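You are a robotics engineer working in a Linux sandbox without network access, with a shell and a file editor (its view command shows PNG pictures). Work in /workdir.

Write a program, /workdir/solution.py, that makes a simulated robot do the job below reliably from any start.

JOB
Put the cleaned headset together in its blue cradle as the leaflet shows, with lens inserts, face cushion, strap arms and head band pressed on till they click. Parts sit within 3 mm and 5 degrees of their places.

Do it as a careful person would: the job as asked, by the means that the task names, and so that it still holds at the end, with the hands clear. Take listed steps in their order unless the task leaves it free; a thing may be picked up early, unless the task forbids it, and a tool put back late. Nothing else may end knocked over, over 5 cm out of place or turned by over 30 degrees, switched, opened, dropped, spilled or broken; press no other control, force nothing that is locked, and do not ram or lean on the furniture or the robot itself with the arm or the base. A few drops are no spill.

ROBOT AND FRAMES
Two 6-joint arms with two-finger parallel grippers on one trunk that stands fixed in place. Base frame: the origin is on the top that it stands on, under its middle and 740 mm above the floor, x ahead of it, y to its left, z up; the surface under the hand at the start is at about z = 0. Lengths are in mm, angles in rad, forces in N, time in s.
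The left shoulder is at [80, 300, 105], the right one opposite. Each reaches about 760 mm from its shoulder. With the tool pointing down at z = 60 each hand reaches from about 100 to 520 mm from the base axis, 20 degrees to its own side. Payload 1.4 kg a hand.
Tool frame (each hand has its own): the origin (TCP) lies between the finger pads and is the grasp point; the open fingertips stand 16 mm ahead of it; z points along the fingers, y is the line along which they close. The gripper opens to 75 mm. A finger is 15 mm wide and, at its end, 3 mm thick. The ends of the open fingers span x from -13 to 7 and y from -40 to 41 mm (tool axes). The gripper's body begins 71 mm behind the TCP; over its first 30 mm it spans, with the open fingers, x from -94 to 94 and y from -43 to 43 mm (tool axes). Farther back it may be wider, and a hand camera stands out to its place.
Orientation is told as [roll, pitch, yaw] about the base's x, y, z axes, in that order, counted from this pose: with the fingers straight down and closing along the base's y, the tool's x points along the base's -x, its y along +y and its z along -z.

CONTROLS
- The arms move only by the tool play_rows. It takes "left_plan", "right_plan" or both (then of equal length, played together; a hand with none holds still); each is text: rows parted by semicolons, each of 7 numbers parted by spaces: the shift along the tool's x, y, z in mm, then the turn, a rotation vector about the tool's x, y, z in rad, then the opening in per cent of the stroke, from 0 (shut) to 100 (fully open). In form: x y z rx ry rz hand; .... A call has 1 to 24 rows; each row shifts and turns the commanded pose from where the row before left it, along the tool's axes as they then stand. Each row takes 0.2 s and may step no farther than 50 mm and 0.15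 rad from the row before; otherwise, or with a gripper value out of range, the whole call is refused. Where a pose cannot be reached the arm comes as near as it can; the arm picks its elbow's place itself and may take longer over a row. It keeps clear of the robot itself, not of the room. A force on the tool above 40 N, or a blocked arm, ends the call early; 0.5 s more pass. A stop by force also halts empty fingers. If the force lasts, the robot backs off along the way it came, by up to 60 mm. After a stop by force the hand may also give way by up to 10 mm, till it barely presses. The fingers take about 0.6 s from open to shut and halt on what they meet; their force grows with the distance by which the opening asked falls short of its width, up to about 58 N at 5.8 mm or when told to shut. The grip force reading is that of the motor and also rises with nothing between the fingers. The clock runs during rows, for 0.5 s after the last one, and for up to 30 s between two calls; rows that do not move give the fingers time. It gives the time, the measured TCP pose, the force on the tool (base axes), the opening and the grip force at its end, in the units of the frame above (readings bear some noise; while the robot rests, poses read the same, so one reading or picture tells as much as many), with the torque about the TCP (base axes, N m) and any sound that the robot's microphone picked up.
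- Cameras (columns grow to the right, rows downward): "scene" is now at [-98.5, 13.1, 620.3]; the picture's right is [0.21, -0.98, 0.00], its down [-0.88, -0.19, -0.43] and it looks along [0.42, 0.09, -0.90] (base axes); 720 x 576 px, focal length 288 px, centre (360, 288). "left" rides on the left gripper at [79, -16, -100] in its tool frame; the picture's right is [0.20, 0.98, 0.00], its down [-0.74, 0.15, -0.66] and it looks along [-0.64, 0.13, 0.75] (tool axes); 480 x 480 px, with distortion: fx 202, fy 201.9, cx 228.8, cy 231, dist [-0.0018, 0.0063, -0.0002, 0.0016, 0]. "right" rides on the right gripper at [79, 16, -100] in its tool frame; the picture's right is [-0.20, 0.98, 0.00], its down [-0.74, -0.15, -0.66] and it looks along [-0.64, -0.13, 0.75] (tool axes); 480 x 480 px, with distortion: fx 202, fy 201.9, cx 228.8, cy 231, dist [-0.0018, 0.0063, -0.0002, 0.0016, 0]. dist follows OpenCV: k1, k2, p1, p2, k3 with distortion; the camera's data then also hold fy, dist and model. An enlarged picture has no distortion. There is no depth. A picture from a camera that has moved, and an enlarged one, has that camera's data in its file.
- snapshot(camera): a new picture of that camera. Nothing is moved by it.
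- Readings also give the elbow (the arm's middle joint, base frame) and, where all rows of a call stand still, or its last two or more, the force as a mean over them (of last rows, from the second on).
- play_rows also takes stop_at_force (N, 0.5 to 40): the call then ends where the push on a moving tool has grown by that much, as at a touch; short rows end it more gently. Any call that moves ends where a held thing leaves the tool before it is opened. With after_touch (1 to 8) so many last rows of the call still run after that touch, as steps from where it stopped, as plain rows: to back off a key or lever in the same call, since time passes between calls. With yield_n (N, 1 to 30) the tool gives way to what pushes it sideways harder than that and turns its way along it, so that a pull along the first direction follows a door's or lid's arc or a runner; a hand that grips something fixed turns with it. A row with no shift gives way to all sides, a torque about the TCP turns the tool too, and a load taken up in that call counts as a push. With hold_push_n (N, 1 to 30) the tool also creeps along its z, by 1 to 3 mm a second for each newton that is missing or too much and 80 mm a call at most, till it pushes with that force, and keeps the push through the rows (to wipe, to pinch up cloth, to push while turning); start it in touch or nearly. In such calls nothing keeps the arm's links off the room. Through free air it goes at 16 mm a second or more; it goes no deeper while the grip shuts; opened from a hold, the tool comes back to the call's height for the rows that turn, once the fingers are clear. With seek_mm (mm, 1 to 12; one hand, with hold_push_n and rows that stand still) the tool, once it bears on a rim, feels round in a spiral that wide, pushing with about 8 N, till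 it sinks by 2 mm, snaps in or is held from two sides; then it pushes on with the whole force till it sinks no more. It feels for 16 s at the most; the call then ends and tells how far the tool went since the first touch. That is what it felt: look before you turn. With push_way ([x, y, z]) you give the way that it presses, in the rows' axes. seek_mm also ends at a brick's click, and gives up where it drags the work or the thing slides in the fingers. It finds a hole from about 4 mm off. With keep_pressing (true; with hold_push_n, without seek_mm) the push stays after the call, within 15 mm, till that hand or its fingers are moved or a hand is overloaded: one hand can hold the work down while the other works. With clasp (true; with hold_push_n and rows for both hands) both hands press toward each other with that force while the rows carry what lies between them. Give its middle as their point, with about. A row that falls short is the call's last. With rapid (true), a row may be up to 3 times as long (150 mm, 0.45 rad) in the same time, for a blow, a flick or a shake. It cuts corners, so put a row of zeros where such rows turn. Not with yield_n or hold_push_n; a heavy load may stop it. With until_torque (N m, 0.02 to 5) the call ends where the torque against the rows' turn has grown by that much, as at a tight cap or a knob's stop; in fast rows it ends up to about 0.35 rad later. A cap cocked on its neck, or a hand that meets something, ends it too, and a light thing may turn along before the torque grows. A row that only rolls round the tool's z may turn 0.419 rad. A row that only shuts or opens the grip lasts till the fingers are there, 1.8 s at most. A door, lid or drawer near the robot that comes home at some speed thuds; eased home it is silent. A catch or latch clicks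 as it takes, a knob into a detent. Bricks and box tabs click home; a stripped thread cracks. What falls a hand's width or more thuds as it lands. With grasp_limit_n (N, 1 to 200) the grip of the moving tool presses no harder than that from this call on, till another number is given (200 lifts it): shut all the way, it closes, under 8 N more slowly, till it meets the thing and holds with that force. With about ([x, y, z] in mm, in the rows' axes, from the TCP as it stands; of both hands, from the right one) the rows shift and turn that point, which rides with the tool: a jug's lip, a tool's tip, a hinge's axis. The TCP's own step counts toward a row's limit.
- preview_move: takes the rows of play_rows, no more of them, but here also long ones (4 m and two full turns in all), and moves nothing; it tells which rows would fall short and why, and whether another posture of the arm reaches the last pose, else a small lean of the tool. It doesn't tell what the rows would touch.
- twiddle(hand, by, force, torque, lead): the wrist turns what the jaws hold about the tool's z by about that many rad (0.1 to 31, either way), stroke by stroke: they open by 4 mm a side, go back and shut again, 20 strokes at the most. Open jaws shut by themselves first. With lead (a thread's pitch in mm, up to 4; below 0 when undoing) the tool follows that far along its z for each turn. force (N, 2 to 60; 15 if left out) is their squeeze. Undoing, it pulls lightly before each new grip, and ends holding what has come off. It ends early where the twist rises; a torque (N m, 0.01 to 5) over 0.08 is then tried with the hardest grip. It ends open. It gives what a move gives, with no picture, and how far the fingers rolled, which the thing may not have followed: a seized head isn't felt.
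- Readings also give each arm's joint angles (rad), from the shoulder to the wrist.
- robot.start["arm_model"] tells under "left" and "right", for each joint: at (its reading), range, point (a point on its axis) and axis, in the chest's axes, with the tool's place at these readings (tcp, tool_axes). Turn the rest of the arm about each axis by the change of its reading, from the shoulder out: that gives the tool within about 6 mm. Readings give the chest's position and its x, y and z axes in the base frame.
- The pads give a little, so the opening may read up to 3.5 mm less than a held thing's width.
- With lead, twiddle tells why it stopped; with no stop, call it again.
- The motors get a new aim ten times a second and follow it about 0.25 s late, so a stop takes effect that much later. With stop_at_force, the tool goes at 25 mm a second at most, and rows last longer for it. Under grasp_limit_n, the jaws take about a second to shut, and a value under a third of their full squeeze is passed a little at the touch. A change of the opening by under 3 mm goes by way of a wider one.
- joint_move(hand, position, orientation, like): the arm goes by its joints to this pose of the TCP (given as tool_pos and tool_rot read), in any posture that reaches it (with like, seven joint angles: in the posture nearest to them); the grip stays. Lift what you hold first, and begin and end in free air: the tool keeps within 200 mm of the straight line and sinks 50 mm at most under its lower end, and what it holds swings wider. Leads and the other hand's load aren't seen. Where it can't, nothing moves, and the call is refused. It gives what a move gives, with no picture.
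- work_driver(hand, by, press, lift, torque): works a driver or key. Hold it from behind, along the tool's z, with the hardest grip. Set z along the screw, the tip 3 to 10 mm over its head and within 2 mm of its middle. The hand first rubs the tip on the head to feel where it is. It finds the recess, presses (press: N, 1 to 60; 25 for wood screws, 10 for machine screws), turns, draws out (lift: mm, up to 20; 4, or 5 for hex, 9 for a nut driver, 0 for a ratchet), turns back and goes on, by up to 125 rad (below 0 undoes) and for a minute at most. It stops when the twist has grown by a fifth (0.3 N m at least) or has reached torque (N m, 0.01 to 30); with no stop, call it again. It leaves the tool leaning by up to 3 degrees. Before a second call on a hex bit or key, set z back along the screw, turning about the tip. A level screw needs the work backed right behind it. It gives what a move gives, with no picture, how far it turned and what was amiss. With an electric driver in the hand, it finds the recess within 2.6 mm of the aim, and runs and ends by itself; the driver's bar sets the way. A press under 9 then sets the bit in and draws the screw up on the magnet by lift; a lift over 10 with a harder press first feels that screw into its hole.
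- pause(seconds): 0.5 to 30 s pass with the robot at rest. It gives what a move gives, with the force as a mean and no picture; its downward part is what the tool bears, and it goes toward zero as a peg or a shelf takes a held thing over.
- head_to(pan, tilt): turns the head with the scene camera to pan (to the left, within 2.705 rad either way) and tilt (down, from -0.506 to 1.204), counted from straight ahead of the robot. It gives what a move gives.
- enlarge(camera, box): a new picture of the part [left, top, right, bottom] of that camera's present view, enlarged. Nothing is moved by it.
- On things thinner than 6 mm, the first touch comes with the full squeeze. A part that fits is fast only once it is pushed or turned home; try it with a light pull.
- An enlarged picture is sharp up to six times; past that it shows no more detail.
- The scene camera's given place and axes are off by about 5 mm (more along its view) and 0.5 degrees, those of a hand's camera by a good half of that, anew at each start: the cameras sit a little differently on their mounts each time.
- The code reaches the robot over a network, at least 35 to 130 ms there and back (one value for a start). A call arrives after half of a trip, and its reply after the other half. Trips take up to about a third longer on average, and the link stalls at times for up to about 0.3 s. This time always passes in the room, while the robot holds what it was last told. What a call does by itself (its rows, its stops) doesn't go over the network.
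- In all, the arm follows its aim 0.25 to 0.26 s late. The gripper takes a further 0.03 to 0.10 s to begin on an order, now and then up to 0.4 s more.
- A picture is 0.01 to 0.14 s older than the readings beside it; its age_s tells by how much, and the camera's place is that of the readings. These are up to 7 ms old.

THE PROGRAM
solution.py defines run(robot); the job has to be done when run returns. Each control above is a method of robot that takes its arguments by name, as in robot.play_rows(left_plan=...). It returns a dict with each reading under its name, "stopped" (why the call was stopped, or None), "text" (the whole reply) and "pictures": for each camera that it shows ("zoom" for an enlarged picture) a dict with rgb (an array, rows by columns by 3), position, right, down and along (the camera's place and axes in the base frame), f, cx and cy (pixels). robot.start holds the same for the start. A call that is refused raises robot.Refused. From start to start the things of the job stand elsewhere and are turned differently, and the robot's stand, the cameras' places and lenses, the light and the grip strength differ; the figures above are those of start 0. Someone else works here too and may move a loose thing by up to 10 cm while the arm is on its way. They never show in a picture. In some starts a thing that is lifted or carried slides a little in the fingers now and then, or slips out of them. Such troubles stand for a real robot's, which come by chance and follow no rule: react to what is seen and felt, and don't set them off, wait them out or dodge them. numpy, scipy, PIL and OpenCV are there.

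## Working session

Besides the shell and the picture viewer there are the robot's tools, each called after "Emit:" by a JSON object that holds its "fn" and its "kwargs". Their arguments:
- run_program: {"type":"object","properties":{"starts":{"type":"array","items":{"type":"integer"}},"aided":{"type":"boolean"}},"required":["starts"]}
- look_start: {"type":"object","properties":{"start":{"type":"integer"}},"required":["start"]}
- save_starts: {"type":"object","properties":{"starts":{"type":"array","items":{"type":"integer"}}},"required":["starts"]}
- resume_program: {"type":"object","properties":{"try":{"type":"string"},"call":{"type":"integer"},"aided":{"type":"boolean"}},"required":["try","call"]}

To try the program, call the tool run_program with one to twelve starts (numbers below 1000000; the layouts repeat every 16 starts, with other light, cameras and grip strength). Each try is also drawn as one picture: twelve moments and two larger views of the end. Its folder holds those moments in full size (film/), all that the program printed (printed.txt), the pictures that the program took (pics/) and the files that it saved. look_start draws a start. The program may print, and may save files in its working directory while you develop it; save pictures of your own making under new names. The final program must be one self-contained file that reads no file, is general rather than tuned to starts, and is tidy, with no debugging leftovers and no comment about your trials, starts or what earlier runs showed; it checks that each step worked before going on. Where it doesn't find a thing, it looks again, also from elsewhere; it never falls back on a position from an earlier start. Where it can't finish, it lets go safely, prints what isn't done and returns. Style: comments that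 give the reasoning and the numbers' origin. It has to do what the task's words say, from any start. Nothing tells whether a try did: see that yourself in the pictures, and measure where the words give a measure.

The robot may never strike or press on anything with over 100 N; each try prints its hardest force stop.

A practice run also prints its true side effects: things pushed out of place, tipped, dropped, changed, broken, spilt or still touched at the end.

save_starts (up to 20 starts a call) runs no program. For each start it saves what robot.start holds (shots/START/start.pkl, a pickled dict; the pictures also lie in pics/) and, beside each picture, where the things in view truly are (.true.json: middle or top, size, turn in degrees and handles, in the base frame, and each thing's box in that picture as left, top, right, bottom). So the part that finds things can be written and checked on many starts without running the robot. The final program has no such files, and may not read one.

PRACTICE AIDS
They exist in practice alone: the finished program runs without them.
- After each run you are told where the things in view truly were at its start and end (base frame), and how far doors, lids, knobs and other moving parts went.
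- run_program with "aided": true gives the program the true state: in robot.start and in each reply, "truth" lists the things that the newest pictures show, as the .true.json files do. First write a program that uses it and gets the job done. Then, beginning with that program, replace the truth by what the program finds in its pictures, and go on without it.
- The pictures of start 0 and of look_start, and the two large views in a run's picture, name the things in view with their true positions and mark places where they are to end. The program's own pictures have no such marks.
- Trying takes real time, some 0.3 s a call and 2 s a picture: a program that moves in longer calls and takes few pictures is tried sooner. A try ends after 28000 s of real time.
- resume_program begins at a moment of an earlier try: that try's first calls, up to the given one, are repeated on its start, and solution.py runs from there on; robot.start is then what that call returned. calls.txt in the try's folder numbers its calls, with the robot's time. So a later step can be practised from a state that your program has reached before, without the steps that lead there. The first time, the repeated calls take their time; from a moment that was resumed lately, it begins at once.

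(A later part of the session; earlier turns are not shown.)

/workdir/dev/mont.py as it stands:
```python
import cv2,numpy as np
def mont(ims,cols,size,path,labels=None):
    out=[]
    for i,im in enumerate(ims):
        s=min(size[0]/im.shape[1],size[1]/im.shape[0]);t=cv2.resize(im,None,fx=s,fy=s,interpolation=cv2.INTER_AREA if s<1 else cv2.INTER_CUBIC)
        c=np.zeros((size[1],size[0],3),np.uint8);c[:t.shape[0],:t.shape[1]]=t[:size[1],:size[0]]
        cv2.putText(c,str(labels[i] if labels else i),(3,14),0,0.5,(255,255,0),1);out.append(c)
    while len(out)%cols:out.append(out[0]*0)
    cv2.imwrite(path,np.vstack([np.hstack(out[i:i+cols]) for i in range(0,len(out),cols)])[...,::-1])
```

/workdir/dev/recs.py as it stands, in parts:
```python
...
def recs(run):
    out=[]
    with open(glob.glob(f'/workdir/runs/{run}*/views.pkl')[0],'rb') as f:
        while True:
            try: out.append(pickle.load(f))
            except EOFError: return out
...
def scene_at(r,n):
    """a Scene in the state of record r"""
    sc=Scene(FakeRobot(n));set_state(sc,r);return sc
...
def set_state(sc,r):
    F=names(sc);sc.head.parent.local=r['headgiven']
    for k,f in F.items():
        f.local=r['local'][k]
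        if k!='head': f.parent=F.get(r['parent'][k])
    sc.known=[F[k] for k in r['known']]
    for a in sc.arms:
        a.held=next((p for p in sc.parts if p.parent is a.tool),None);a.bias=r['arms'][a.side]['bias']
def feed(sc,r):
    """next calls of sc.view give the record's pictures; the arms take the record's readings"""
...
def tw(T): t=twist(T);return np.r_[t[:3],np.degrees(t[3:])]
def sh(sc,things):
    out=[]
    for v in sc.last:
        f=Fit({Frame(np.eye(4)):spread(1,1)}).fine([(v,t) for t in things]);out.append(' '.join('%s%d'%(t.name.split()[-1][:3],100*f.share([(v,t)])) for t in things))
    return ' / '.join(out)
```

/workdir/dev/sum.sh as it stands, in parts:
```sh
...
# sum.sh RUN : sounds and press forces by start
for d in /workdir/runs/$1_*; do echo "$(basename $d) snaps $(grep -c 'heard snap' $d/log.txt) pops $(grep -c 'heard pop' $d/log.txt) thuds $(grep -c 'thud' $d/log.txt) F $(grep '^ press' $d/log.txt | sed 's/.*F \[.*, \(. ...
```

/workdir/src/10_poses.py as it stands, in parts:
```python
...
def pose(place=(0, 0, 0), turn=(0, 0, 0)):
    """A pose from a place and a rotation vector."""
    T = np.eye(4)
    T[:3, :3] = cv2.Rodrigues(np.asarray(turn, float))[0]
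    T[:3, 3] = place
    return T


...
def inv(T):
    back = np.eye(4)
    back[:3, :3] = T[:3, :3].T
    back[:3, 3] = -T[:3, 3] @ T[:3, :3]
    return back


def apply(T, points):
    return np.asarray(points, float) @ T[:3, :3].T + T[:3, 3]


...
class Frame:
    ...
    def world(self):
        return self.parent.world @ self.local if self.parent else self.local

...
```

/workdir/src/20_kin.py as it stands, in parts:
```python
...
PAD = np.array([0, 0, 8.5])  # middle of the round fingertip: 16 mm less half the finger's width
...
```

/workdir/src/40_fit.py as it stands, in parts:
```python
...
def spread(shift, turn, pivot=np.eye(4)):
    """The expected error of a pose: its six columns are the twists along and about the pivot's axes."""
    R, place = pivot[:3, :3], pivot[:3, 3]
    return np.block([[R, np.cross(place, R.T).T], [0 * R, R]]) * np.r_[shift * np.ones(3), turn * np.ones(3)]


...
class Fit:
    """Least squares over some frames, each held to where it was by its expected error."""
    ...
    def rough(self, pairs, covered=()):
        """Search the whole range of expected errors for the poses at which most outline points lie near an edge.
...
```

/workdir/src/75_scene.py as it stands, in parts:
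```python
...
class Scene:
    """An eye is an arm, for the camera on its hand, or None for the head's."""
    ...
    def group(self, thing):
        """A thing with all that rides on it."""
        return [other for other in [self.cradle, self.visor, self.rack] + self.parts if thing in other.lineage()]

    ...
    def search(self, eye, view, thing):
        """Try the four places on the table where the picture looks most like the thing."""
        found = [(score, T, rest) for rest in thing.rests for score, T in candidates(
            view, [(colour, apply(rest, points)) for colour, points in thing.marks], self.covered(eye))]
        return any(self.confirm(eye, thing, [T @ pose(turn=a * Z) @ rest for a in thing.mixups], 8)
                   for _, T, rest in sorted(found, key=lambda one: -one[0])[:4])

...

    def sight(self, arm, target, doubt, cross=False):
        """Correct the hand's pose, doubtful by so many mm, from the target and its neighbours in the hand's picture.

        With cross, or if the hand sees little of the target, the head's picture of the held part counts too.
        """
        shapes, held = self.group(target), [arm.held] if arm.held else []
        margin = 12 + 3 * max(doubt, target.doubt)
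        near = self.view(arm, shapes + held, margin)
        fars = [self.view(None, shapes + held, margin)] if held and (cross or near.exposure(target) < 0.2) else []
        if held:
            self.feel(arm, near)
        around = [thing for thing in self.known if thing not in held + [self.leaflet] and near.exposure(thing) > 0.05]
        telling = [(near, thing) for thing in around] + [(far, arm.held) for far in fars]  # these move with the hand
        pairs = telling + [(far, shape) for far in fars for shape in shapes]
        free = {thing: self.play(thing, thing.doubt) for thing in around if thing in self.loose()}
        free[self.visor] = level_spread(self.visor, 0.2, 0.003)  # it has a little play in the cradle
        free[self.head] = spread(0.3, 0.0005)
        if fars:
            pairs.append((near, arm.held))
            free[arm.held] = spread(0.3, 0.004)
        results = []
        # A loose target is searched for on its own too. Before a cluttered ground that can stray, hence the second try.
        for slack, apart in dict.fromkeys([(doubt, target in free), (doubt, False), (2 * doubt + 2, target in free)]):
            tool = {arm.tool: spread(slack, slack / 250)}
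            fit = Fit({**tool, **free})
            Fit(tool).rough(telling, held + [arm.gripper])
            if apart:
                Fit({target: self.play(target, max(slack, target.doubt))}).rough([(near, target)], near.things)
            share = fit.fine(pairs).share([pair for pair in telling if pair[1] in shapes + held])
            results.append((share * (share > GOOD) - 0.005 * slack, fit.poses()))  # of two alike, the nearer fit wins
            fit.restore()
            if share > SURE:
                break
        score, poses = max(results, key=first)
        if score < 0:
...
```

```bash
cd /workdir && for s in 3 8; do echo "--- $s"; awk '/^FORCED/{p=1} p' runs/028_start$s/log.txt | grep -v "^zoom\|confirm\|  sight.*| \[[^]]*\] *$" | sed 's/  */ /g; s/\[ /[/g; s/ \(ins\|fra\|cus\|blo\|ban\)[0-9/]*//g; s/ F \[.*clicks/ /; s/real.*//' | cut -c1-120 | grep -v "^ miss\|trim left" | tail -n 62; done
```

```text
--- 3
 feel [78] 2 arm94 | [0. 0. 0. 0. 0. 0.] [-0.2 0.3 -0.7 0.4 -0.4 -0.7]
 lowered to [0. 0. 3.6] clicks False
== strap arm [215.8 269.3 -91.3] right w 22 lean 148 seat [319.3 -140.4 23.2 -90.2] t 358.7 
 held 20.8 off plan [0.2 0. 1.1 0. 0.2 0. ]
 feel [86] 2 arm88 | [0. 0. 0. 0. 0. 0.] [0.2 -0.4 -0.7 -0.6 -0.1 -1. ]
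 sight [87] 3 arm93 cra100 vis82 arm98 | [1. 1.8 -1. -0. 0.6 -0.2] [0.5 0. 0.2 -0.5 -2.2 -0.4]
 sight [88] 2 arm97 cra89 vis85 arm96 | [0.8 1.2 -0.2 -0. -0.1 -0.1] [0. -0. 0. 0. 0. -0.]
 sight [89] 2 arm94 cra92 vis90 arm95 | [0.1 0.5 0.2 -0.2 0. -0.2] [0. -0. 0. 0. -0. 0.]
 sight [90, 91] 2 cra89/95 vis92/84 arm92/95 arm92/36 | [0. 0.2 -0.5 -0.1 -0. 0.1] [-0. -0.1 0. 0. -0. 0. ]
 lowered to [0.6 -0. 1. ] clicks False
 lowered to [1.6 -0.4 27.5] clicks False
 sight [92, 93] 2 cra91/95 vis91/87 arm92/97 arm94/44 | [0.9 -1. 0.5 0.2 0. 0.1] [0. 0. 0. 0. -0. 0.1]
 fit_on FAIL off [-2.3 0.9 28.4 0.1 0.9 -0.2]  False t 421.9
the strap arm did not slip on
 feel [94] 2 arm92 | [0. 0. 0. 0. 0. 0.] [-0.2 -0.1 0.3 -0.1 -0. 0.3]
 sight [95] 2 arm93 cra91 vis82 arm97 | [-0.2 1. -1.2 -0.3 -0.1 0.2] [-0. -0. -0. 0. -0. 0.]
 sight [96] 2 arm97 cra88 vis88 arm96 | [0.2 1.1 -0.2 -0.1 -0.2 -0.1] [-0. 0. -0. 0. -0. 0.]
 sight [97] 2 arm95 cra93 vis92 arm93 | [1. -0.4 1.5 0.2 0. -0.3] [-0. -0. -0. 0. -0. 0.]
 sight [98, 99] 2 cra88/94 vis91/84 arm96/95 arm94/40 | [-0.1 -0.6 0. 0. 0. 0.2] [0. 0. -0. 0. -0. 0.]
 sight [100, 101] 2 cra92/94 vis91/85 arm95/95 arm95/39 | [-0. 0.1 -0.1 -0.1 -0. -0.1] [-0. 0. -0. 0. -0. 0.]
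 lowered to [1.6 -0.5 0.9] clicks False
 lowered to [1.7 -0.2 27.2] clicks False
 sight [102, 103] 2 cra90/95 vis88/86 arm92/97 arm92/41 | [0.6 -0.3 -0.1 0.1 0. 0.1] [0. -0. -0. -0. -0. 0.]
 fit_on FAIL off [-2.4 2.8 28.1 0.6 1.2 -0.3]  False t 471.7
the strap arm did not slip on
 feel [104] 2 arm89 | [0. 0. 0. 0. 0. 0.] [-0.2 0. 0.3 0.1 -0.2 0.1]
 sight [105] 2 arm96 cra98 vis80 arm97 | [-1.6 -1.6 -0.3 -0.4 0.1 -0. ] [-0. -0. -0. 0. -0. 0.]
 sight [106] 2 arm96 cra91 vis83 arm93 | [1.1 2.7 -0.6 0.2 -0.2 -0.1] [-0. 0. -0. -0. -0. -0.]
 sight [107] 2 arm94 cra89 vis91 arm96 | [0.5 -0.1 0.5 0. -0.1 -0. ] [0. -0. 0. 0. -0. 0.]
 sight [108, 109] 2 cra89/94 vis90/82 arm95/96 arm90/38 | [0.4 -0. 0.3 -0.1 0.1 0.1] [-0. -0. -0. 0. -0. 0.]
 lowered to [0.2 -0.6 0.5] clicks False
 lowered to [0.7 0.1 27.3] clicks False
 sight [110, 111] 2 cra90/94 vis89/84 arm91/97 arm95/40 | [0.4 -0.5 0.3 0.1 0. -0. ] [0. 0. -0. 0. -0. 0.]
 fit_on FAIL off [-2.3 0.1 27.8 -0.1 0.9 -0. ]  False t 507.2
the strap arm did not slip on
 feel [112] 2 arm90 | [0. 0. 0. 0. 0. 0.] [-0. -0.1 0.1 -0. -0.1 -0. ]
 sight [113] 2 arm90 cra94 vis84 arm100 | [-1. -1. 0.1 -0.3 0.1 -0.1] [-0. 0. -0. 0. -0. 0.]
 sight [114] 2 arm97 cra92 vis76 arm94 | [1.4 2. -0.1 0.3 -0.2 -0.2] [-0. 0. -0. -0. 0. -0.]
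 sight [115] 2 arm92 cra89 vis93 arm93 | [0.8 -0.2 1. 0.1 -0.1 -0. ] [0. -0. -0. 0. -0. 0.]
 sight [116, 117] 2 cra91/95 vis91/84 arm92/97 arm97/36 | [-0.1 0.5 -0.1 -0. -0. 0.1] [-0. 0. -0. 0. -0. 0.]
 lowered to [-1.5 0.7 0.4] clicks False
 lowered to [-0.7 0.1 27.2] clicks False
 sight [118, 119] 2 cra93/96 vis89/83 arm93/95 arm95/44 | [0.5 -0.7 0.1 0.2 -0. -0. ] [0. -0. -0.1 0. -0. 0. ]
 fit_on FAIL off [-2.4 -1.5 27.9 -0.1 1. -0.3]  False t 546.4
the strap arm did not slip on
 feel [120] 2 arm90 | [0. 0. 0. 0. 0. 0.] [0. 0. -0. 0. -0. -0.]
 lowered to [-0.8 0.1 -0.2] clicks False
== strap arm [418.6 -214.7 -71.2] right w 22 lean 28 seat [319.5 -140.2 23.1 -90.2] t 585.6 
 held 21.1 off plan [-1.9 0. 2.5 0. -2.3 0. ]
 feel [128] 2 arm93 | [0. 0. 0. 0. 0. 0.] [0.5 -0.8 0.9 0.7 0.7 -0.4]
 sight [129] 2 arm90 cra87 vis91 arm0 | [2.2 2.8 -1.2 0.2 0.4 0.3] [0. 0. -0. -0. -0. 0.1]
 sight [130] 2 arm92 cra92 vis90 arm0 | [-1.2 -0.8 3.2 -0.5 -0.1 -0.3] [0. 0. -0. -0.1 0. 0.1]
 sight [131] 2 arm93 cra88 vis86 arm0 | [-0.9 -0.8 -1.2 0. -0. -0.3] [-0. 0. -0. -0. -0. 0.]
 sight [132, 133] 2 cra96/94 vis92/84 arm0/96 arm97/90 | [1.3 -0.6 -0.2 -0.2 -0. 0.2] [0.8 0.3 -1.7 0. -0.7 -0.1]
 sight [134, 135] 2 cra89/95 vis93/84 arm0/93 arm95/96 | [-0.5 0.1 -0.6 0.2 0. 0. ] [0.4 0.1 -0.7 -0. -0.3 0. ]
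 lowered to [-0.2 1.2 1. ] clicks False
 lowered to [-0.2 0.1 0.7] clicks False
 sight [136, 137] 2 cra98/95 vis93/83 arm0/97 arm95/100 | [-0.3 0.3 0.3 -0.1 0. 0.1] [0.1 0.1 -0.1 -0. -0. 0. ]
 fit_on off [0.4 0.1 0.6 -0.2 -0. 0.3]  False t 652.7
 >> 655.6 heard snap
 press off [-0.6 0.3 -0.7 -0.6 0.1 0.2]  True t 655.6
The headset is together.
--- 8
FORCED flat
== strap arm left w 22 lean 60 REALSTOP [310. -110. 2.9]
 held 21.0 off plan [0. 0. -0.1 0. -0.1 0. ]
 feel [51] 2 arm88 | [0. 0. 0. 0. 0. 0.] [0.1 0. -0.6 -0.3 -0.5 0.8]
 lowered to [-0.5 -4. 22.6] clicks False
 look_round head for ['strap arm']
 look_round left for ['strap arm']
 look_round right for ['strap arm']
 look_round head for ['strap arm']
== strap arm [292.4 -119.2 4.6] left w 22 lean 43 seat [309.6 196.3 22.9 -89.9] t 324.6 
 held 20.6 off plan [-0.3 0. 0.4 0. -0. 0. ]
 feel [82] 3 arm86 | [0. 0. 0. 0. 0. 0.] [0.1 0.1 -0. 0.5 0. 0.3]
 sight [83] 3 arm93 cra97 vis82 arm100 | [-4.1 -0.6 -14. 0.5 0. 0.1] [0.8 -0.2 -0.5 -0.1 -0.4 0.1]
 sight [84] 2 arm95 cra93 vis85 arm0 | [0.2 0.1 3.4 -0. -0.2 -0.1] [0. -0. 0. 0. -0. -0.]
 sight [85] 2 arm98 cra96 vis85 arm0 | [-1.9 -0.9 5. -0.2 -0.5 0.3] [0. -0. -0. 0. -0. -0.]
 sight [86, 87] 2 cra95/96 vis86/83 arm0 arm95/88 | [-0.6 0.1 -0. 0.1 -0. 0.1] [-0.1 0.1 0.2 0.1 0. -0.1]
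 lowered to [0.1 0. -0.5] clicks False
 lowered to [0.9 0. 0.9] clicks False
 sight [88, 89] 2 cra91/98 vis87/81 arm0 arm98/89 | [-0.4 0.2 -0.1 -0.1 0. -0.2] [-0.1 0.1 0.2 0.1 -0. -0. ]
 fit_on off [0.3 -0.9 0.5 -0.1 0. 0.1]  False t 388.6
 >> 391.5 heard snap
 press off [1.6 -1. -1.1 -0.2 -0.1 0. ]  True t 391.5
== strap arm [186.1 45.4 84.3] left w 6 lean 28 seat [310.3 13.3 23.1 -89.8] t 401.4 
FORCED edge
== strap arm right w 6 lean 52 REALSTOP [310. -110. 11.]
 held 5.0 off plan [-0.4 -0. -0.8 0. 1.1 -0. ]
 feel [96] 2 arm92 | [0. 0. 0. 0. 0. 0.] [0.4 0.4 0.3 0. 1. -0.1]
 lowered to [2.2 1.4 5.4] clicks False
== strap arm [320.3 -111.1 -70.2] left w 6 lean 148 seat [310.3 13.3 23.3 -89.8] t 468.2 
 held 5.0 off plan [0.9 0. -0.7 -0. -0.2 0. ]
 feel [103] 2 arm98 | [0. 0. 0. 0. 0. 0.] [0.1 0.3 -0.6 -0.1 0. -0.6]
 sight [104, 105] 3 arm80/0 cra97 vis78 arm100 | [5. -7.2 -5.8 -1.1 0.4 1.5] [0.1 0.2 -0. 0. 0. 0.1]
 sight [106, 107] 3 vis81/81 arm86/0 cra96 arm95 | [-0.1 -1. -0. -0.3 -0.4 -0.2] [0. 0. -0. 0.1 -0. -0. ]
 sight [108] 3 arm87 cra100 vis88 arm76 | [1.8 2. -1. 0.9 0. -0.3] [-0. -0. 0. -0. -0. -0.]
 sight [109, 110] 3 cra100/94 vis85/82 arm78/0 arm87/0 | [0.4 0.6 0.7 -0. 0. -0.1] [0. -0. -0. -0. -0. 0.]
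 sight [111, 112] 3 cra100/92 vis85/83 arm82/0 arm87/0 | [-0.1 0.1 -0.3 0. -0.1 0.2] [-0. 0. -0. -0. -0. 0.]
 lowered to [0.3 0.2 -0. ] clicks False
 lowered to [0.8 0.1 0.2] clicks False
 sight [113, 114] 2 cra92/93 vis73/80 arm83/0 arm92/0 | [0.3 -0.4 0.1 0. 0.1 -0.1] [0. -0. 0. -0. -0. 0.]
 fit_on off [0.7 1. -0.1 0.2 -0.2 0.1]  False t 543.1
 sight [115, 116] 2 cra97/94 vis75/83 arm89/0 arm91/0 | [-0.3 0.8 1.4 -0.3 0. -0.2] [-0.2 0.2 -0.2 -0. 0. 0.1]
 press off [0.3 1.9 -0.7 0.1 -0.4 0.3]  False t 554.7
the strap arm did not go home
== strap arm [309.3 12.8 -89.7] left w 6 lean 28 seat [310.2 13.3 23.2 -89.8] t 570.2 
 held 5.0 off plan [0. 0. -0.9 -0. -0. -0. ]
 sight [123, 124] 2 cra88/97 vis78/78 arm76/91 arm94/0 | [-0.9 0.3 0.9 -0.1 -0.1 -0.1] [-0.2 -0.2 0. -0.1 0.1 0.1]
 press off [0.3 -0.3 1. 1. -0.1 0.6]  False t 601.4
 >> 604.8 heard pop
 feel [125] 2 arm95 | [0. 0. 0. 0. 0. 0.] [-0.2 -0.1 0.4 0.1 -0.3 -0.3]
 sight [126] 2 arm91 cra95 vis76 arm96 | [1. -0.9 -2.8 0.1 -0.3 0.5] [0. 0.1 -0. -0.1 0. 0.1]
 sight [127] 2 arm93 cra81 vis74 arm93 | [-0.3 1. 1.7 0.2 0. -0.3] [0. 0. 0. -0.1 0. 0. ]
 sight [128] 2 arm93 cra84 vis71 arm88 | [0.5 0.8 2.7 -0. 0.3 -0.2] [0. -0. -0. -0. 0. 0.]
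 sight [129, 130] 2 cra84/97 vis71/76 arm98/91 arm94/0 | [-0.2 -0.3 0.2 0.1 -0. 0.1] [-0.1 -0. 0.1 -0.1 0.1 0. ]
 lowered to [0.2 -0.5 -1.1] clicks False
 >> 643.9 heard snap
 lowered to [-0.1 0.6 0.4] clicks True
 fit_on off [-0.5 -0.5 0.4 -0.2 -0.1 0.1]  True t 643.9
 press off [-0.5 -0.5 0.4 -0.2 -0.1 0.1]  True t 643.9
The headset is together.
```

```bash
cd /workdir && grep -h "zoom keys" runs/028_start8/log.txt | cut -c1-600; echo; grep -l "zoom heard" runs/*/log.txt | wc -l; grep -n "heard\|^==\| press\|fit_on\|lowered" runs/028_start8/log.txt | tail -22 | cut -c1-170; tail -n +1 runs/028_start8/calls.txt | awk '{print}' | grep -n "" | sed -n '1,2p' | cut -c1-200; awk '{ if ($0 ~ / 5[3-5][0-9]\.[0-9]/) print substr($0,1,150)}' runs/028_start8/calls.txt | head -30
```

```text
zoom keys ['stopped', 'text', '1.01 times; it has an f, cx and cy of its own', 'pictures']

0
114:== strap arm [ 292.4 -119.2    4.6] left w 22 lean 43 seat [309.6 196.3  22.9 -89.9] t 324.6 real 470
125:   lowered to [ 0.1  0.  -0.5] clicks False
126:   lowered to [0.9 0.  0.9] clicks False
129: fit_on  off [ 0.3 -0.9  0.5 -0.1  0.   0.1] F [1.3, -1.1, 3.5] clicks False t 388.6
130:  >> 391.5 heard snap
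131: press  off [ 1.6 -1.  -1.1 -0.2 -0.1  0. ] F [1.2, -1.2, 7.6] clicks True t 391.5
138:== strap arm [186.1  45.4  84.3] left w 6 lean 28 seat [310.3  13.3  23.1 -89.8] t 401.4 real 545
140:== strap arm right w 6 lean 52 REALSTOP [ 310. -110.   11.]
147:   lowered to [2.2 1.4 5.4] clicks False
152:== strap arm [ 320.3 -111.1  -70.2] left w 6 lean 148 seat [310.3  13.3  23.3 -89.8] t 468.2 real 590
166:   lowered to [ 0.3  0.2 -0. ] clicks False
167:   lowered to [0.8 0.1 0.2] clicks False
170: fit_on  off [ 0.7  1.  -0.1  0.2 -0.2  0.1] F [-1.6, -2.2, 4.9] clicks False t 543.1
172: press  off [ 0.3  1.9 -0.7  0.1 -0.4  0.3] F [0.4, 8.3, -2.1] clicks False t 554.7
180:== strap arm [309.3  12.8 -89.7] left w 6 lean 28 seat [310.2  13.3  23.2 -89.8] t 570.2 real 681
186: press  off [ 0.3 -0.3  1.   1.  -0.1  0.6] F [0.1, 3.1, 0.1] clicks False t 601.4
187:  >> 604.8 heard pop
194:   lowered to [ 0.2 -0.5 -1.1] clicks False
195:  >> 643.9 heard snap
196:   lowered to [-0.1  0.6  0.4] clicks True
197: fit_on  off [-0.5 -0.5  0.4 -0.2 -0.1  0.1] F [3.9, -5.7, 6.1] clicks True t 643.9
198: press  off [-0.5 -0.5  0.4 -0.2 -0.1  0.1] F [3.9, -5.7, 6.1] clicks True t 643.9
1:1 3.7 s play_rows
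2:2 3.8 s enlarge
269 530.8 s play_rows
270 530.9 s enlarge
271 531.0 s enlarge
272 533.8 s play_rows
273 535.4 s play_rows
274 537.0 s play_rows
275 538.7 s play_rows
276 540.3 s play_rows
277 541.9 s play_rows
278 543.1 s play_rows
279 543.2 s enlarge
280 543.3 s enlarge
281 545.6 s play_rows
282 546.8 s play_rows
283 548.0 s play_rows
284 549.2 s play_rows
285 550.5 s play_rows
286 551.6 s play_rows
287 552.9 s play_rows
288 554.7 s play_rows
289 554.8 s enlarge
290 554.9 s enlarge
291 557.0 s play_rows
292 559.0 s play_rows
```

```bash
cd /workdir && for f in runs/0{23,24,25,26,27,28}_*/log.txt; do s=$(grep -c 'heard snap' $f); p=$(grep -c 'heard pop' $f); if [ $p -gt 0 ] || grep -q "did not go home" $f; then echo "$f snaps $s pops $p nothome $(grep -c 'did not go home' $f)"; fi; done; grep -ho "heard .*" runs/0{23,24,25,26,27,28}_*/log.txt | sort | uniq -c
```

```text
runs/024_start10/log.txt snaps 2 pops 2 nothome 1
runs/024_start7/log.txt snaps 3 pops 3 nothome 1
runs/025_start10/log.txt snaps 3 pops 1 nothome 2
runs/025_start3/log.txt snaps 3 pops 1 nothome 1
runs/025_start5/log.txt snaps 2 pops 0 nothome 1
runs/025_start7/log.txt snaps 2 pops 0 nothome 1
runs/028_start8/log.txt snaps 3 pops 1 nothome 1
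      8 heard pop
    243 heard snap
     12 heard thud
      1 heard thud, thud
```

```bash
cd /workdir && cat dev/m.py | head -12; python3 dev/m.py 028_start1 55,66,67 3 400 && cp pics/v.png /tmp/v1.png && python3 dev/m.py 028_start3 90,91,93 3 400 && cp pics/v.png /tmp/v2.png && ls runs/028_start7/film && python3 -c "
import cv2,numpy as np,glob
a=cv2.imread('/tmp/v1.png');b=cv2.imread('/tmp/v2.png');w=max(a.shape[1],b.shape[1])
cv2.imwrite('/workdir/pics/v.png',np.vstack([cv2.copyMakeBorder(x,0,0,0,w-x.shape[1],0) for x in (a,b)]))"
```

```text
import sys,glob,cv2
sys.path.insert(0,'/workdir/dev')
from mont import mont
run=glob.glob(f'/workdir/runs/{sys.argv[1]}*')[0];ids=[]
for a in sys.argv[2].split(','):
    p=a.split('-');ids+=list(range(int(p[0]),int(p[-1])+1))
cols=int(sys.argv[3]) if len(sys.argv)>3 else 4;sz=int(sys.argv[4]) if len(sys.argv)>4 else 400
mont([cv2.imread(f'{run}/o{i:03d}.jpg')[...,::-1] for i in ids],cols,(sz,sz),'/workdir/pics/v.png',ids)
00_0s.png
01_25s.png
02_52s.png
03_75s.png
04_101s.png
05_138s.png
06_171s.png
07_216s.png
08_278s.png
09_335s.png
10_420s.png
11_499s.png
```

View /workdir/pics/v.png

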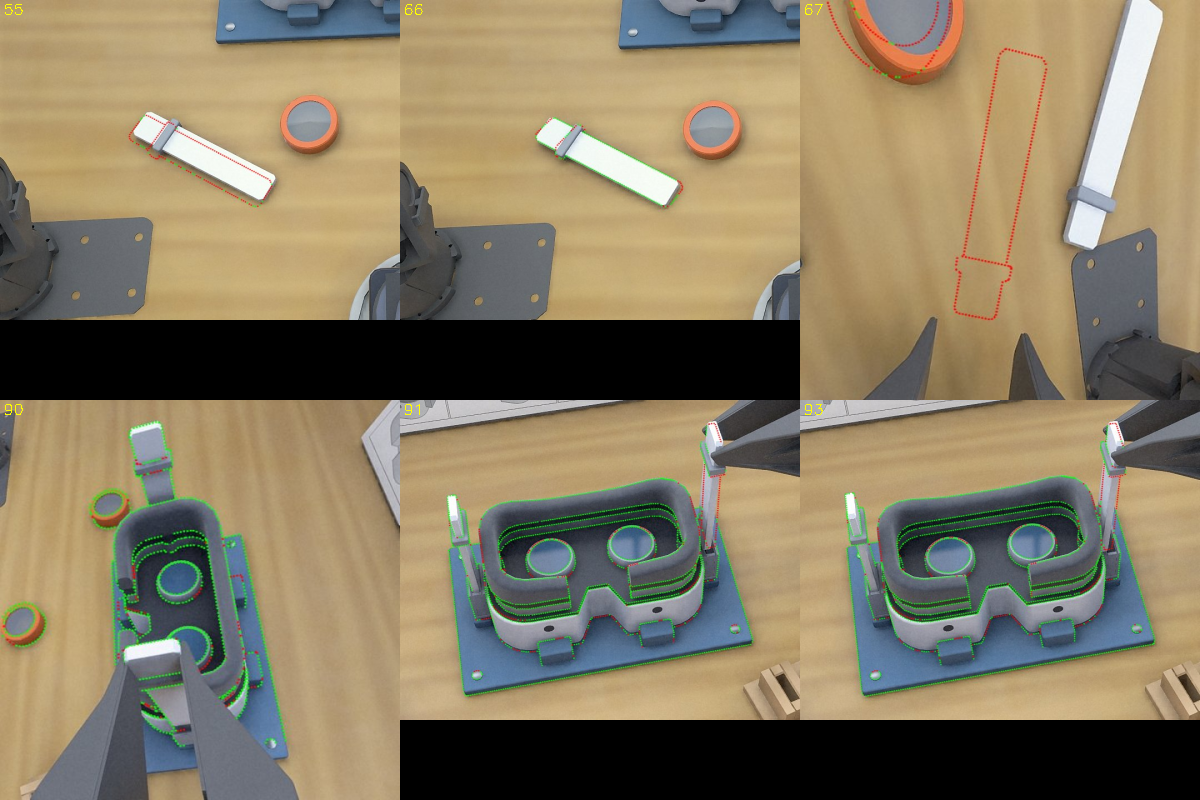

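```bash
cd /workdir && cat > /tmp/c.py <<'EOF'
exec(open('/workdir/dev/recs.py').read())
import os
if os.path.exists('/tmp/patch.py') and 'new' in sys.argv: exec(open('/tmp/patch.py').read())
run=sys.argv[1];n=int(run.split('start')[1])%16
R=recs(run);sc=None
for r in R:
    if r['tag']!='sight' or len(r['views'])<2: continue
    if sc is None: sc=scene_at(r,n)
    set_state(sc,r);arm=[a for a in sc.arms if a.held][0]
    if 'all' not in sys.argv and arm.held.name!='strap arm': continue
    r['views']=sorted(r['views'],key=lambda v:v['cam']=='head')
    feed(sc,r);h=arm.held;tip=apply(h.world,h.mates).mean(0);lie=h.local
    try: sc.sight(arm,sc.cradle,1,True)
    except Setback as e: print(e)
    d=sc.cradle.world[:3,:3].T@(apply(h.world,h.mates).mean(0)-tip)
    print(r['n'],h.name[:5],sh(sc,[h,sc.cradle]),'tip',d.round(1),'lie',tw(pose(-PAD)@h.local@inv(lie)@pose(PAD)).round(1))
EOF
cat > /tmp/patch.py <<'EOF'
import inspect,textwrap
src=open('/workdir/src/75_scene.py').read();s=src[src.index('    def sight('):]
s=s.replace("free[arm.held] = spread(0.3, 0.004)","free[arm.held] = spread(np.array([1, 0.3, 1]), np.array([0.004, 0.02, 0.004]), inv(arm.held.local) @ pose(PAD))")
if 'rough' in sys.argv:
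  s=s.replace("            if apart:","            if fars:\n                Fit({**tool, arm.held: free[arm.held]}).rough(telling + [(near, arm.held)], [arm.gripper])\n            if apart:")
exec(textwrap.dedent(s));Scene.sight=sight
EOF
export OMP_NUM_THREADS=1; (python3 /tmp/c.py 028_start3 > /tmp/o1 & python3 /tmp/c.py 028_start3 new > /tmp/o2; wait; python3 /tmp/c.py 028_start3 new rough > /tmp/o3); for i in 1 2 3; do echo; cat /tmp/o$i | sed 's/  */ /g'; done
```

```text
67 strap arm98 cra85 / arm99 cra96 tip [-0. 0. -0.] lie [-0.1 -0. 0.1 0. 0. 0. ]
69 strap arm93 cra87 / arm96 cra96 tip [ 0. 0.1 -0.1] lie [-0. -0. 0.1 -0. 0. 0. ]
90 strap arm94 cra89 / arm35 cra94 tip [ 0.1 -0.1 0.1] lie [-0. -0. 0. 0. -0. 0.]
92 strap arm94 cra90 / arm41 cra95 tip [ 0.1 -0.1 0.1] lie [ 0. 0. -0. 0. -0. 0.]
98 strap arm95 cra88 / arm40 cra94 tip [ 0.1 -0.1 -0. ] lie [ 0. 0. -0. 0. -0. 0.]
100 strap arm95 cra93 / arm38 cra92 tip [ 0. -0. -0.] lie [ 0. 0. -0. 0. -0. 0.]
102 strap arm92 cra89 / arm40 cra94 tip [ 0. -0. 0.1] lie [ 0. 0. -0. -0. -0. 0.]
108 strap arm91 cra90 / arm39 cra94 tip [-0. -0. 0.] lie [ 0. 0. -0. 0. -0. 0.]
110 strap arm95 cra90 / arm42 cra93 tip [ 0. -0. -0.] lie [ 0. 0. -0. 0. -0. 0.]
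116 strap arm98 cra89 / arm38 cra93 tip [ 0. -0. -0.] lie [ 0. 0. -0. 0. -0. 0.]
118 strap arm92 cra92 / arm41 cra96 tip [0. 0. 0.1] lie [ 0. 0. -0. 0. -0. 0.]
132 strap arm95 cra95 / arm95 cra93 tip [-0.2 0.1 -0.1] lie [ 0.3 0.1 -0.6 0. -0.3 -0. ]
134 strap arm95 cra88 / arm95 cra93 tip [-0.1 -0. 0. ] lie [ 0.1 0. -0.2 -0. -0.1 -0. ]
136 strap arm95 cra96 / arm97 cra93 tip [ 0. -0. 0.] lie [ 0.1 0. -0.1 -0. 0. 0. ]

67 strap arm95 cra85 / arm99 cra96 tip [-0. 0.1 -0.2] lie [-0.2 -0. 0.3 -0. 0.1 0. ]
69 strap arm93 cra87 / arm96 cra97 tip [ 0. 0.2 -0.3] lie [-0.1 -0. 0.3 0. 0. 0. ]
90 strap arm59 cra88 / arm85 cra95 tip [-3.2 0.1 0.8] lie [ 0.4 0.1 -0.3 0. 1.8 -0. ]
92 strap arm63 cra91 / arm88 cra95 tip [-3.2 0.1 1. ] lie [ 0.5 0.1 -0.5 0. 1.8 0. ]
98 strap arm54 cra88 / arm85 cra94 tip [-3.3 0.1 1.1] lie [ 0.6 0.1 -0.6 0. 1.9 -0. ]
100 strap arm50 cra92 / arm83 cra94 tip [-3.4 0.2 0.9] lie [ 0.5 0.1 -0.5 0. 1.9 -0. ]
102 strap arm68 cra90 / arm86 cra95 tip [-3.2 0.2 1.3] lie [ 0.6 0.2 -0.6 0. 1.8 -0. ]
108 strap arm38 cra90 / arm86 cra95 tip [-3.5 0.2 1.3] lie [ 0.6 0.1 -0.7 0. 2. -0. ]
110 strap arm57 cra92 / arm85 cra94 tip [-3.3 0.3 1.3] lie [ 0.7 0.2 -0.8 0. 1.9 -0. ]
116 strap arm45 cra88 / arm85 cra94 tip [-3.4 0.2 1.1] lie [ 0.6 0.1 -0.6 0. 1.9 -0. ]
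118 strap arm60 cra92 / arm87 cra96 tip [-3.2 0.2 1.4] lie [ 0.7 0.1 -0.8 0. 1.9 -0. ]
132 strap arm97 cra94 / arm97 cra93 tip [-0.3 0.1 -0.1] lie [ 0.4 0.1 -0.8 -0. -0.4 -0. ]
134 strap arm94 cra88 / arm95 cra93 tip [-0.1 -0. 0. ] lie [ 0.2 0. -0.2 -0. -0.2 -0. ]
136 strap arm95 cra96 / arm95 cra93 tip [ 0.1 -0. 0. ] lie [ 0. 0. -0.1 -0. 0.1 0. ]

67 strap arm95 cra85 / arm99 cra96 tip [-0. 0.1 -0.2] lie [-0.2 -0. 0.3 -0. 0.1 0. ]
69 strap arm93 cra87 / arm96 cra97 tip [ 0. 0.2 -0.3] lie [-0.1 -0. 0.3 0. 0. 0. ]
90 strap arm59 cra88 / arm85 cra95 tip [-3.2 0.1 0.8] lie [ 0.4 0.1 -0.3 0. 1.8 -0. ]
92 strap arm63 cra91 / arm88 cra95 tip [-3.2 0.1 1. ] lie [ 0.5 0.1 -0.5 0. 1.8 0. ]
98 strap arm49 cra88 / arm84 cra94 tip [-3.3 0.1 1.1] lie [ 0.6 0.1 -0.6 0. 1.9 -0. ]
100 strap arm48 cra92 / arm84 cra94 tip [-3.4 0.2 0.9] lie [ 0.5 0.1 -0.5 0. 1.9 -0. ]
102 strap arm71 cra89 / arm87 cra95 tip [-3.2 0.3 1.3] lie [ 0.5 0.2 -0.7 0. 1.8 -0. ]
108 strap arm38 cra90 / arm86 cra95 tip [-3.5 0.2 1.3] lie [ 0.6 0.1 -0.7 0. 2. -0. ]
110 strap arm57 cra91 / arm85 cra94 tip [-3.3 0.3 1.3] lie [ 0.7 0.2 -0.8 0. 1.9 -0. ]
116 strap arm46 cra88 / arm85 cra94 tip [-3.4 0.2 1.1] lie [ 0.6 0.1 -0.6 0. 1.9 -0. ]
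118 strap arm60 cra93 / arm87 cra96 tip [-3.2 0.2 1.4] lie [ 0.7 0.1 -0.8 0. 1.9 -0. ]
132 strap arm97 cra94 / arm97 cra93 tip [-0.3 0.1 -0.1] lie [ 0.4 0.1 -0.8 -0. -0.4 -0. ]
134 strap arm94 cra88 / arm95 cra93 tip [-0.1 -0. 0. ] lie [ 0.2 0. -0.2 -0. -0.2 -0. ]
136 strap arm95 cra96 / arm95 cra93 tip [ 0.1 -0. 0. ] lie [ 0. 0. -0.1 -0. 0.1 0. ]
```

```bash
cd /workdir && export OMP_NUM_THREADS=1; f(){ for s in "$@"; do python3 /tmp/c.py 027_start$s new all | sed "s/^/$s /"; done; }; f 50 51 52 53 54 55 > /tmp/o1 & f 56 57 62 63 64 65 > /tmp/o2; wait; cat /tmp/o1 /tmp/o2 | python3 -c "
import sys,re,numpy as np,collections
D=collections.defaultdict(list)
for l in sys.stdin:
    m=re.search(r'tip \[(.*?)\]',l)
    if not m: print(l.strip());continue
    t=np.array(m.group(1).split(),float);k=l.split()[2];D[k].append(np.hypot(*t[:2]))
    if np.hypot(*t[:2])>0.7: print(re.sub(' +',' ',l.strip()))
for k,v in D.items(): print(k,len(v),np.round(np.percentile(v,[50,90,100]),2))"
```

```text
50 25 lens ins75 cra95 / ins89 cra91 tip [-0.4 -0.6 1.1] lie [ 0.6 -0.1 -1.1 -0. -0. -0. ]
51 81 strap arm92 cra92 / arm92 cra98 tip [ 0.2 1.6 -0.3] lie [-0.1 -0. 0.3 0. -0.7 -0.1]
51 83 strap arm95 cra80 / arm100 cra96 tip [ 0.1 1.4 -0.2] lie [-0.1 -0. 0.3 0. -0.6 -0.1]
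52 98 strap arm93 cra85 / arm96 cra93 tip [-0.4 2.1 -0.1] lie [ 0. 0.1 0.1 -0.1 -1.1 0. ]
52 100 strap arm94 cra77 / arm98 cra91 tip [-0.1 1.1 -0. ] lie [ 0. 0. -0. -0. -0.6 -0. ]
63 82 strap arm95 cra100 / arm97 cra98 tip [ 0.3 1.9 -0.2] lie [-0.4 -0.1 0.7 0. -0.5 -0. ]
63 84 strap arm96 cra100 / arm85 cra97 tip [ 0.2 1.7 -0.1] lie [-0.3 -0.1 0.5 0. -0.6 -0. ]
64 83 strap arm97 cra86 / arm100 cra96 tip [-0.5 2.6 -0.5] lie [-0.3 0.1 0.7 -0.2 -1.2 0. ]
64 85 strap arm97 cra79 / arm100 cra94 tip [-0.2 2.3 -0.5] lie [-0.2 0.2 0.7 -0. -1. -0. ]
65 87 strap arm89 cra65 / arm100 cra92 tip [-0.3 0.8 0.1] lie [-0.2 0. 0.3 -0. -0.4 0.1]
65 90 strap arm89 cra100 / arm97 cra95 tip [-0.3 1.8 -0. ] lie [-0.2 0.1 0.3 -0.1 -0.8 0. ]
65 92 strap arm83 cra100 / arm0 cra95 tip [-0.1 2.1 -0.2] lie [-0.2 0.1 0.5 -0. -0.8 -0. ]
lens 34 [0.21 0.35 0.72]
space 30 [0.  0.1 0.1]
face 20 [0.   0.1  0.22]
strap 58 [0.17 1.75 2.65]
head 37 [0.   0.2  0.45]
```

```bash
cd /workdir && for s in 50 51 52 53 54 55 56 57 62 63 64 65; do echo "$s $(awk '/^== strap/{p=1;printf " |w%s l%s ", $(NF-12), $(NF-10)} /^== head/{p=0} p&&/^ (fit_on|press)/{sub(/ F \[.*/,""); sub(/.*off /,""); printf "%s",$0}' runs/027_start$s/log.txt | sed 's/  */ /g' | cut -c1-250)"; done; grep -h "^5[12] \(8[13]\|98\|100\)\|^6[34] 8" /tmp/o1 /tmp/o2 | wc -l; grep -h "sight \[8[1-6]\|fit_on\|^== strap" runs/027_start64/log.txt | tail -12 | cut -c1-120
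```

```text
50  |ww llean [-0.2 -0.4 1.1 -0. -0.3 0.1][-0.1 -1.6 -0.8 -0.2 -0.1 0.3] |ww llean [ 0.4 -0.2 1. -0.5 0.1 0.1][ 0.3 -0.9 -1. -0.3 0. 0.1]
51  |w6 l18 [-0.3 -3.1 1.7 -0.5 0.4 -0.3][-0.5 -3.8 0.7 -0.6 0.4 -0.2] |w6 l35 [ 0.1 -0.8 0.9 -0.1 0.2 -0. ][ 0.1 -0.8 0.9 -0.1 0.2 -0. ]
52  |ww llean [ 0.6 0.6 0.8 0.2 -0.1 0.1][ 0.6 0.6 0.8 0.2 -0.1 0.1] |ww llean [-0. -2.1 0.2 -0.3 0.1 0.1][-0. -2.8 -1.2 -0.4 0. 0. ]
53  |ww llean [ 0.1 -0.2 0.6 0.1 0.2 0. ][-1.3 -0. -1.6 -0. 0.3 -0. ]
54  |ww llean [-0.1 0.5 0.5 -0.1 0.2 0. ][-0.1 -0.8 -1.2 -0.2 -0. 0. ] |ww llean [ 0.4 -0. 1.7 0.1 0.1 -0. ][ 0. -0.7 -0.5 -0.2 0.2 -0.1]
55  |wlean lseat [-0.4 0.2 0.7 -0.3 0.1 0.2][-0.5 -0.8 -0.9 -0.5 0. 0.2] |w6 l35 [ 0.2 0.1 0.7 -0.2 0.3 -0.3][-0.1 -0.7 -0.7 -0.5 0.2 -0.2]
56  |ww llean [-0.2 0.3 1. -0.4 -0.1 0.4][-0.5 -0. -0.8 -0.5 -0. 0.3] |ww llean [-0.2 -0.3 1.7 -0.3 -0. 0.2][-0.7 -0.9 0.7 -0.1 -0.1 0.1]
57  |ww llean [-0.3 0.4 0.3 -0.3 -0.1 0.4][-0.1 -0.4 -0.8 -0.1 -0.1 0.4] |ww llean [ 0.3 -0.6 1.2 -0.1 -0.2 -0. ][-0.5 -0.5 -0.2 -0.1 -0. 0. ]
62  |w22 l34 [-0.3 0.3 0.6 -0.1 -0.1 0.1][-1.1 0.1 -1. -0.1 0. 0.2] |w6 l20 [-0.9 -0.1 1.9 -0. -0.1 0.2][-0.9 -0.1 1.9 -0. -0.1 0.2]
63  |ww llean [-0.4 -1.6 1.3 -0.5 -0.1 0.2][-0.3 -3.6 -1.9 -0.8 -0.3 0.4] |ww llean [ 1. -2.3 0.6 -0.5 -0.1 0. ][ 1. -2.3 0.6 -0.5 -0.1 0. ]
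64  |ww llean [ 0.2 -2.7 1.8 -0.1 -0.2 0.1][ 0.3 -3.2 0.4 -0.1 -0.2 0.1] |ww llean [ 0.9 0.4 0.7 -0.1 -0.5 -0.1][ 0.9 0.4 0.7 -0.1 -0.5 -0.1]
65  |ww llean [-0.2 -1.8 1.2 0. 0.2 -0.3][-0.4 -2.1 -0.3 -0.1 0.3 -0.4] |ww llean [ 0.3 0.4 31.9 0.3 0.5 0. ][ 0.1 1.8 31.7 0.8 0.7 -0.5][-0. -0.5 3.2 -0.3 -0.2 -0.1][-0. -0.5 3.2 -0.3 -0.2 -0.1]
9
 fit_on  off [ 1.1  0.5  0.1  0.1 -0.1  0.1] F [6.6, -5.6, 1.6] clicks True t 229.6
 fit_on  off [ 0.2  0.   0.2  0.1  0.  -0.2] F [-1.2, -1.0, 4.0] clicks False t 308.0
 fit_on  off [-0.2  0.1  0.7  0.1  0.1 -0. ] F [6.0, -0.9, 2.4] clicks True t 368.2
== strap arm [177.7  19.3 -74.4] left w 6 lean 19 seat [318.6 241.5  22.9 -90.4] t 379.0 real 435
  sight [81]  2 arm93 cra98 vis82 cus97 ins84 ins85 fra86 | [-1.  -0.1 -1.7  0.1 -0.   0. ] [-0.  0. -0. -0. -0.  0.]
  sight [82]  2 arm92 cra88 vis75 cus98 ins85 ins86 fra93 | [-1.4  0.  -1.5  0.2  0.3 -0.2] [-0.  0. -0. -0.  0.  0.]
  sight [83, 84]  2 cra86/97 vis74/86 cus97/96 ins89/90 ins86/91 fra93/97 arm92/93 | [ 0.5 -0.7  0.2 -0.  -0.1  0.2] [-0
  sight [85, 86]  2 cra78/95 vis74/87 cus96/94 ins87/86 ins90/90 fra91/99 arm94/92 | [ 0.5 -0.5 -0.3  0.1 -0.2 -0.1] [-0
 fit_on  off [ 0.2 -2.7  1.8 -0.1 -0.2  0.1] F [0.0, -0.6, 5.8] clicks False t 440.1
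== strap arm [191.8 -35.5 -74.7] right w 6 lean 35 seat [317.3  58.6  22.9 -90.5] t 451.6 real 519
 fit_on  off [ 0.9  0.4  0.7 -0.1 -0.5 -0.1] F [2.3, 8.8, 6.1] clicks True t 497.5
 fit_on  off [ 1.3 -1.   0.7  0.2  0.  -0. ] F [6.9, 7.0, 6.9] clicks True t 557.0
```

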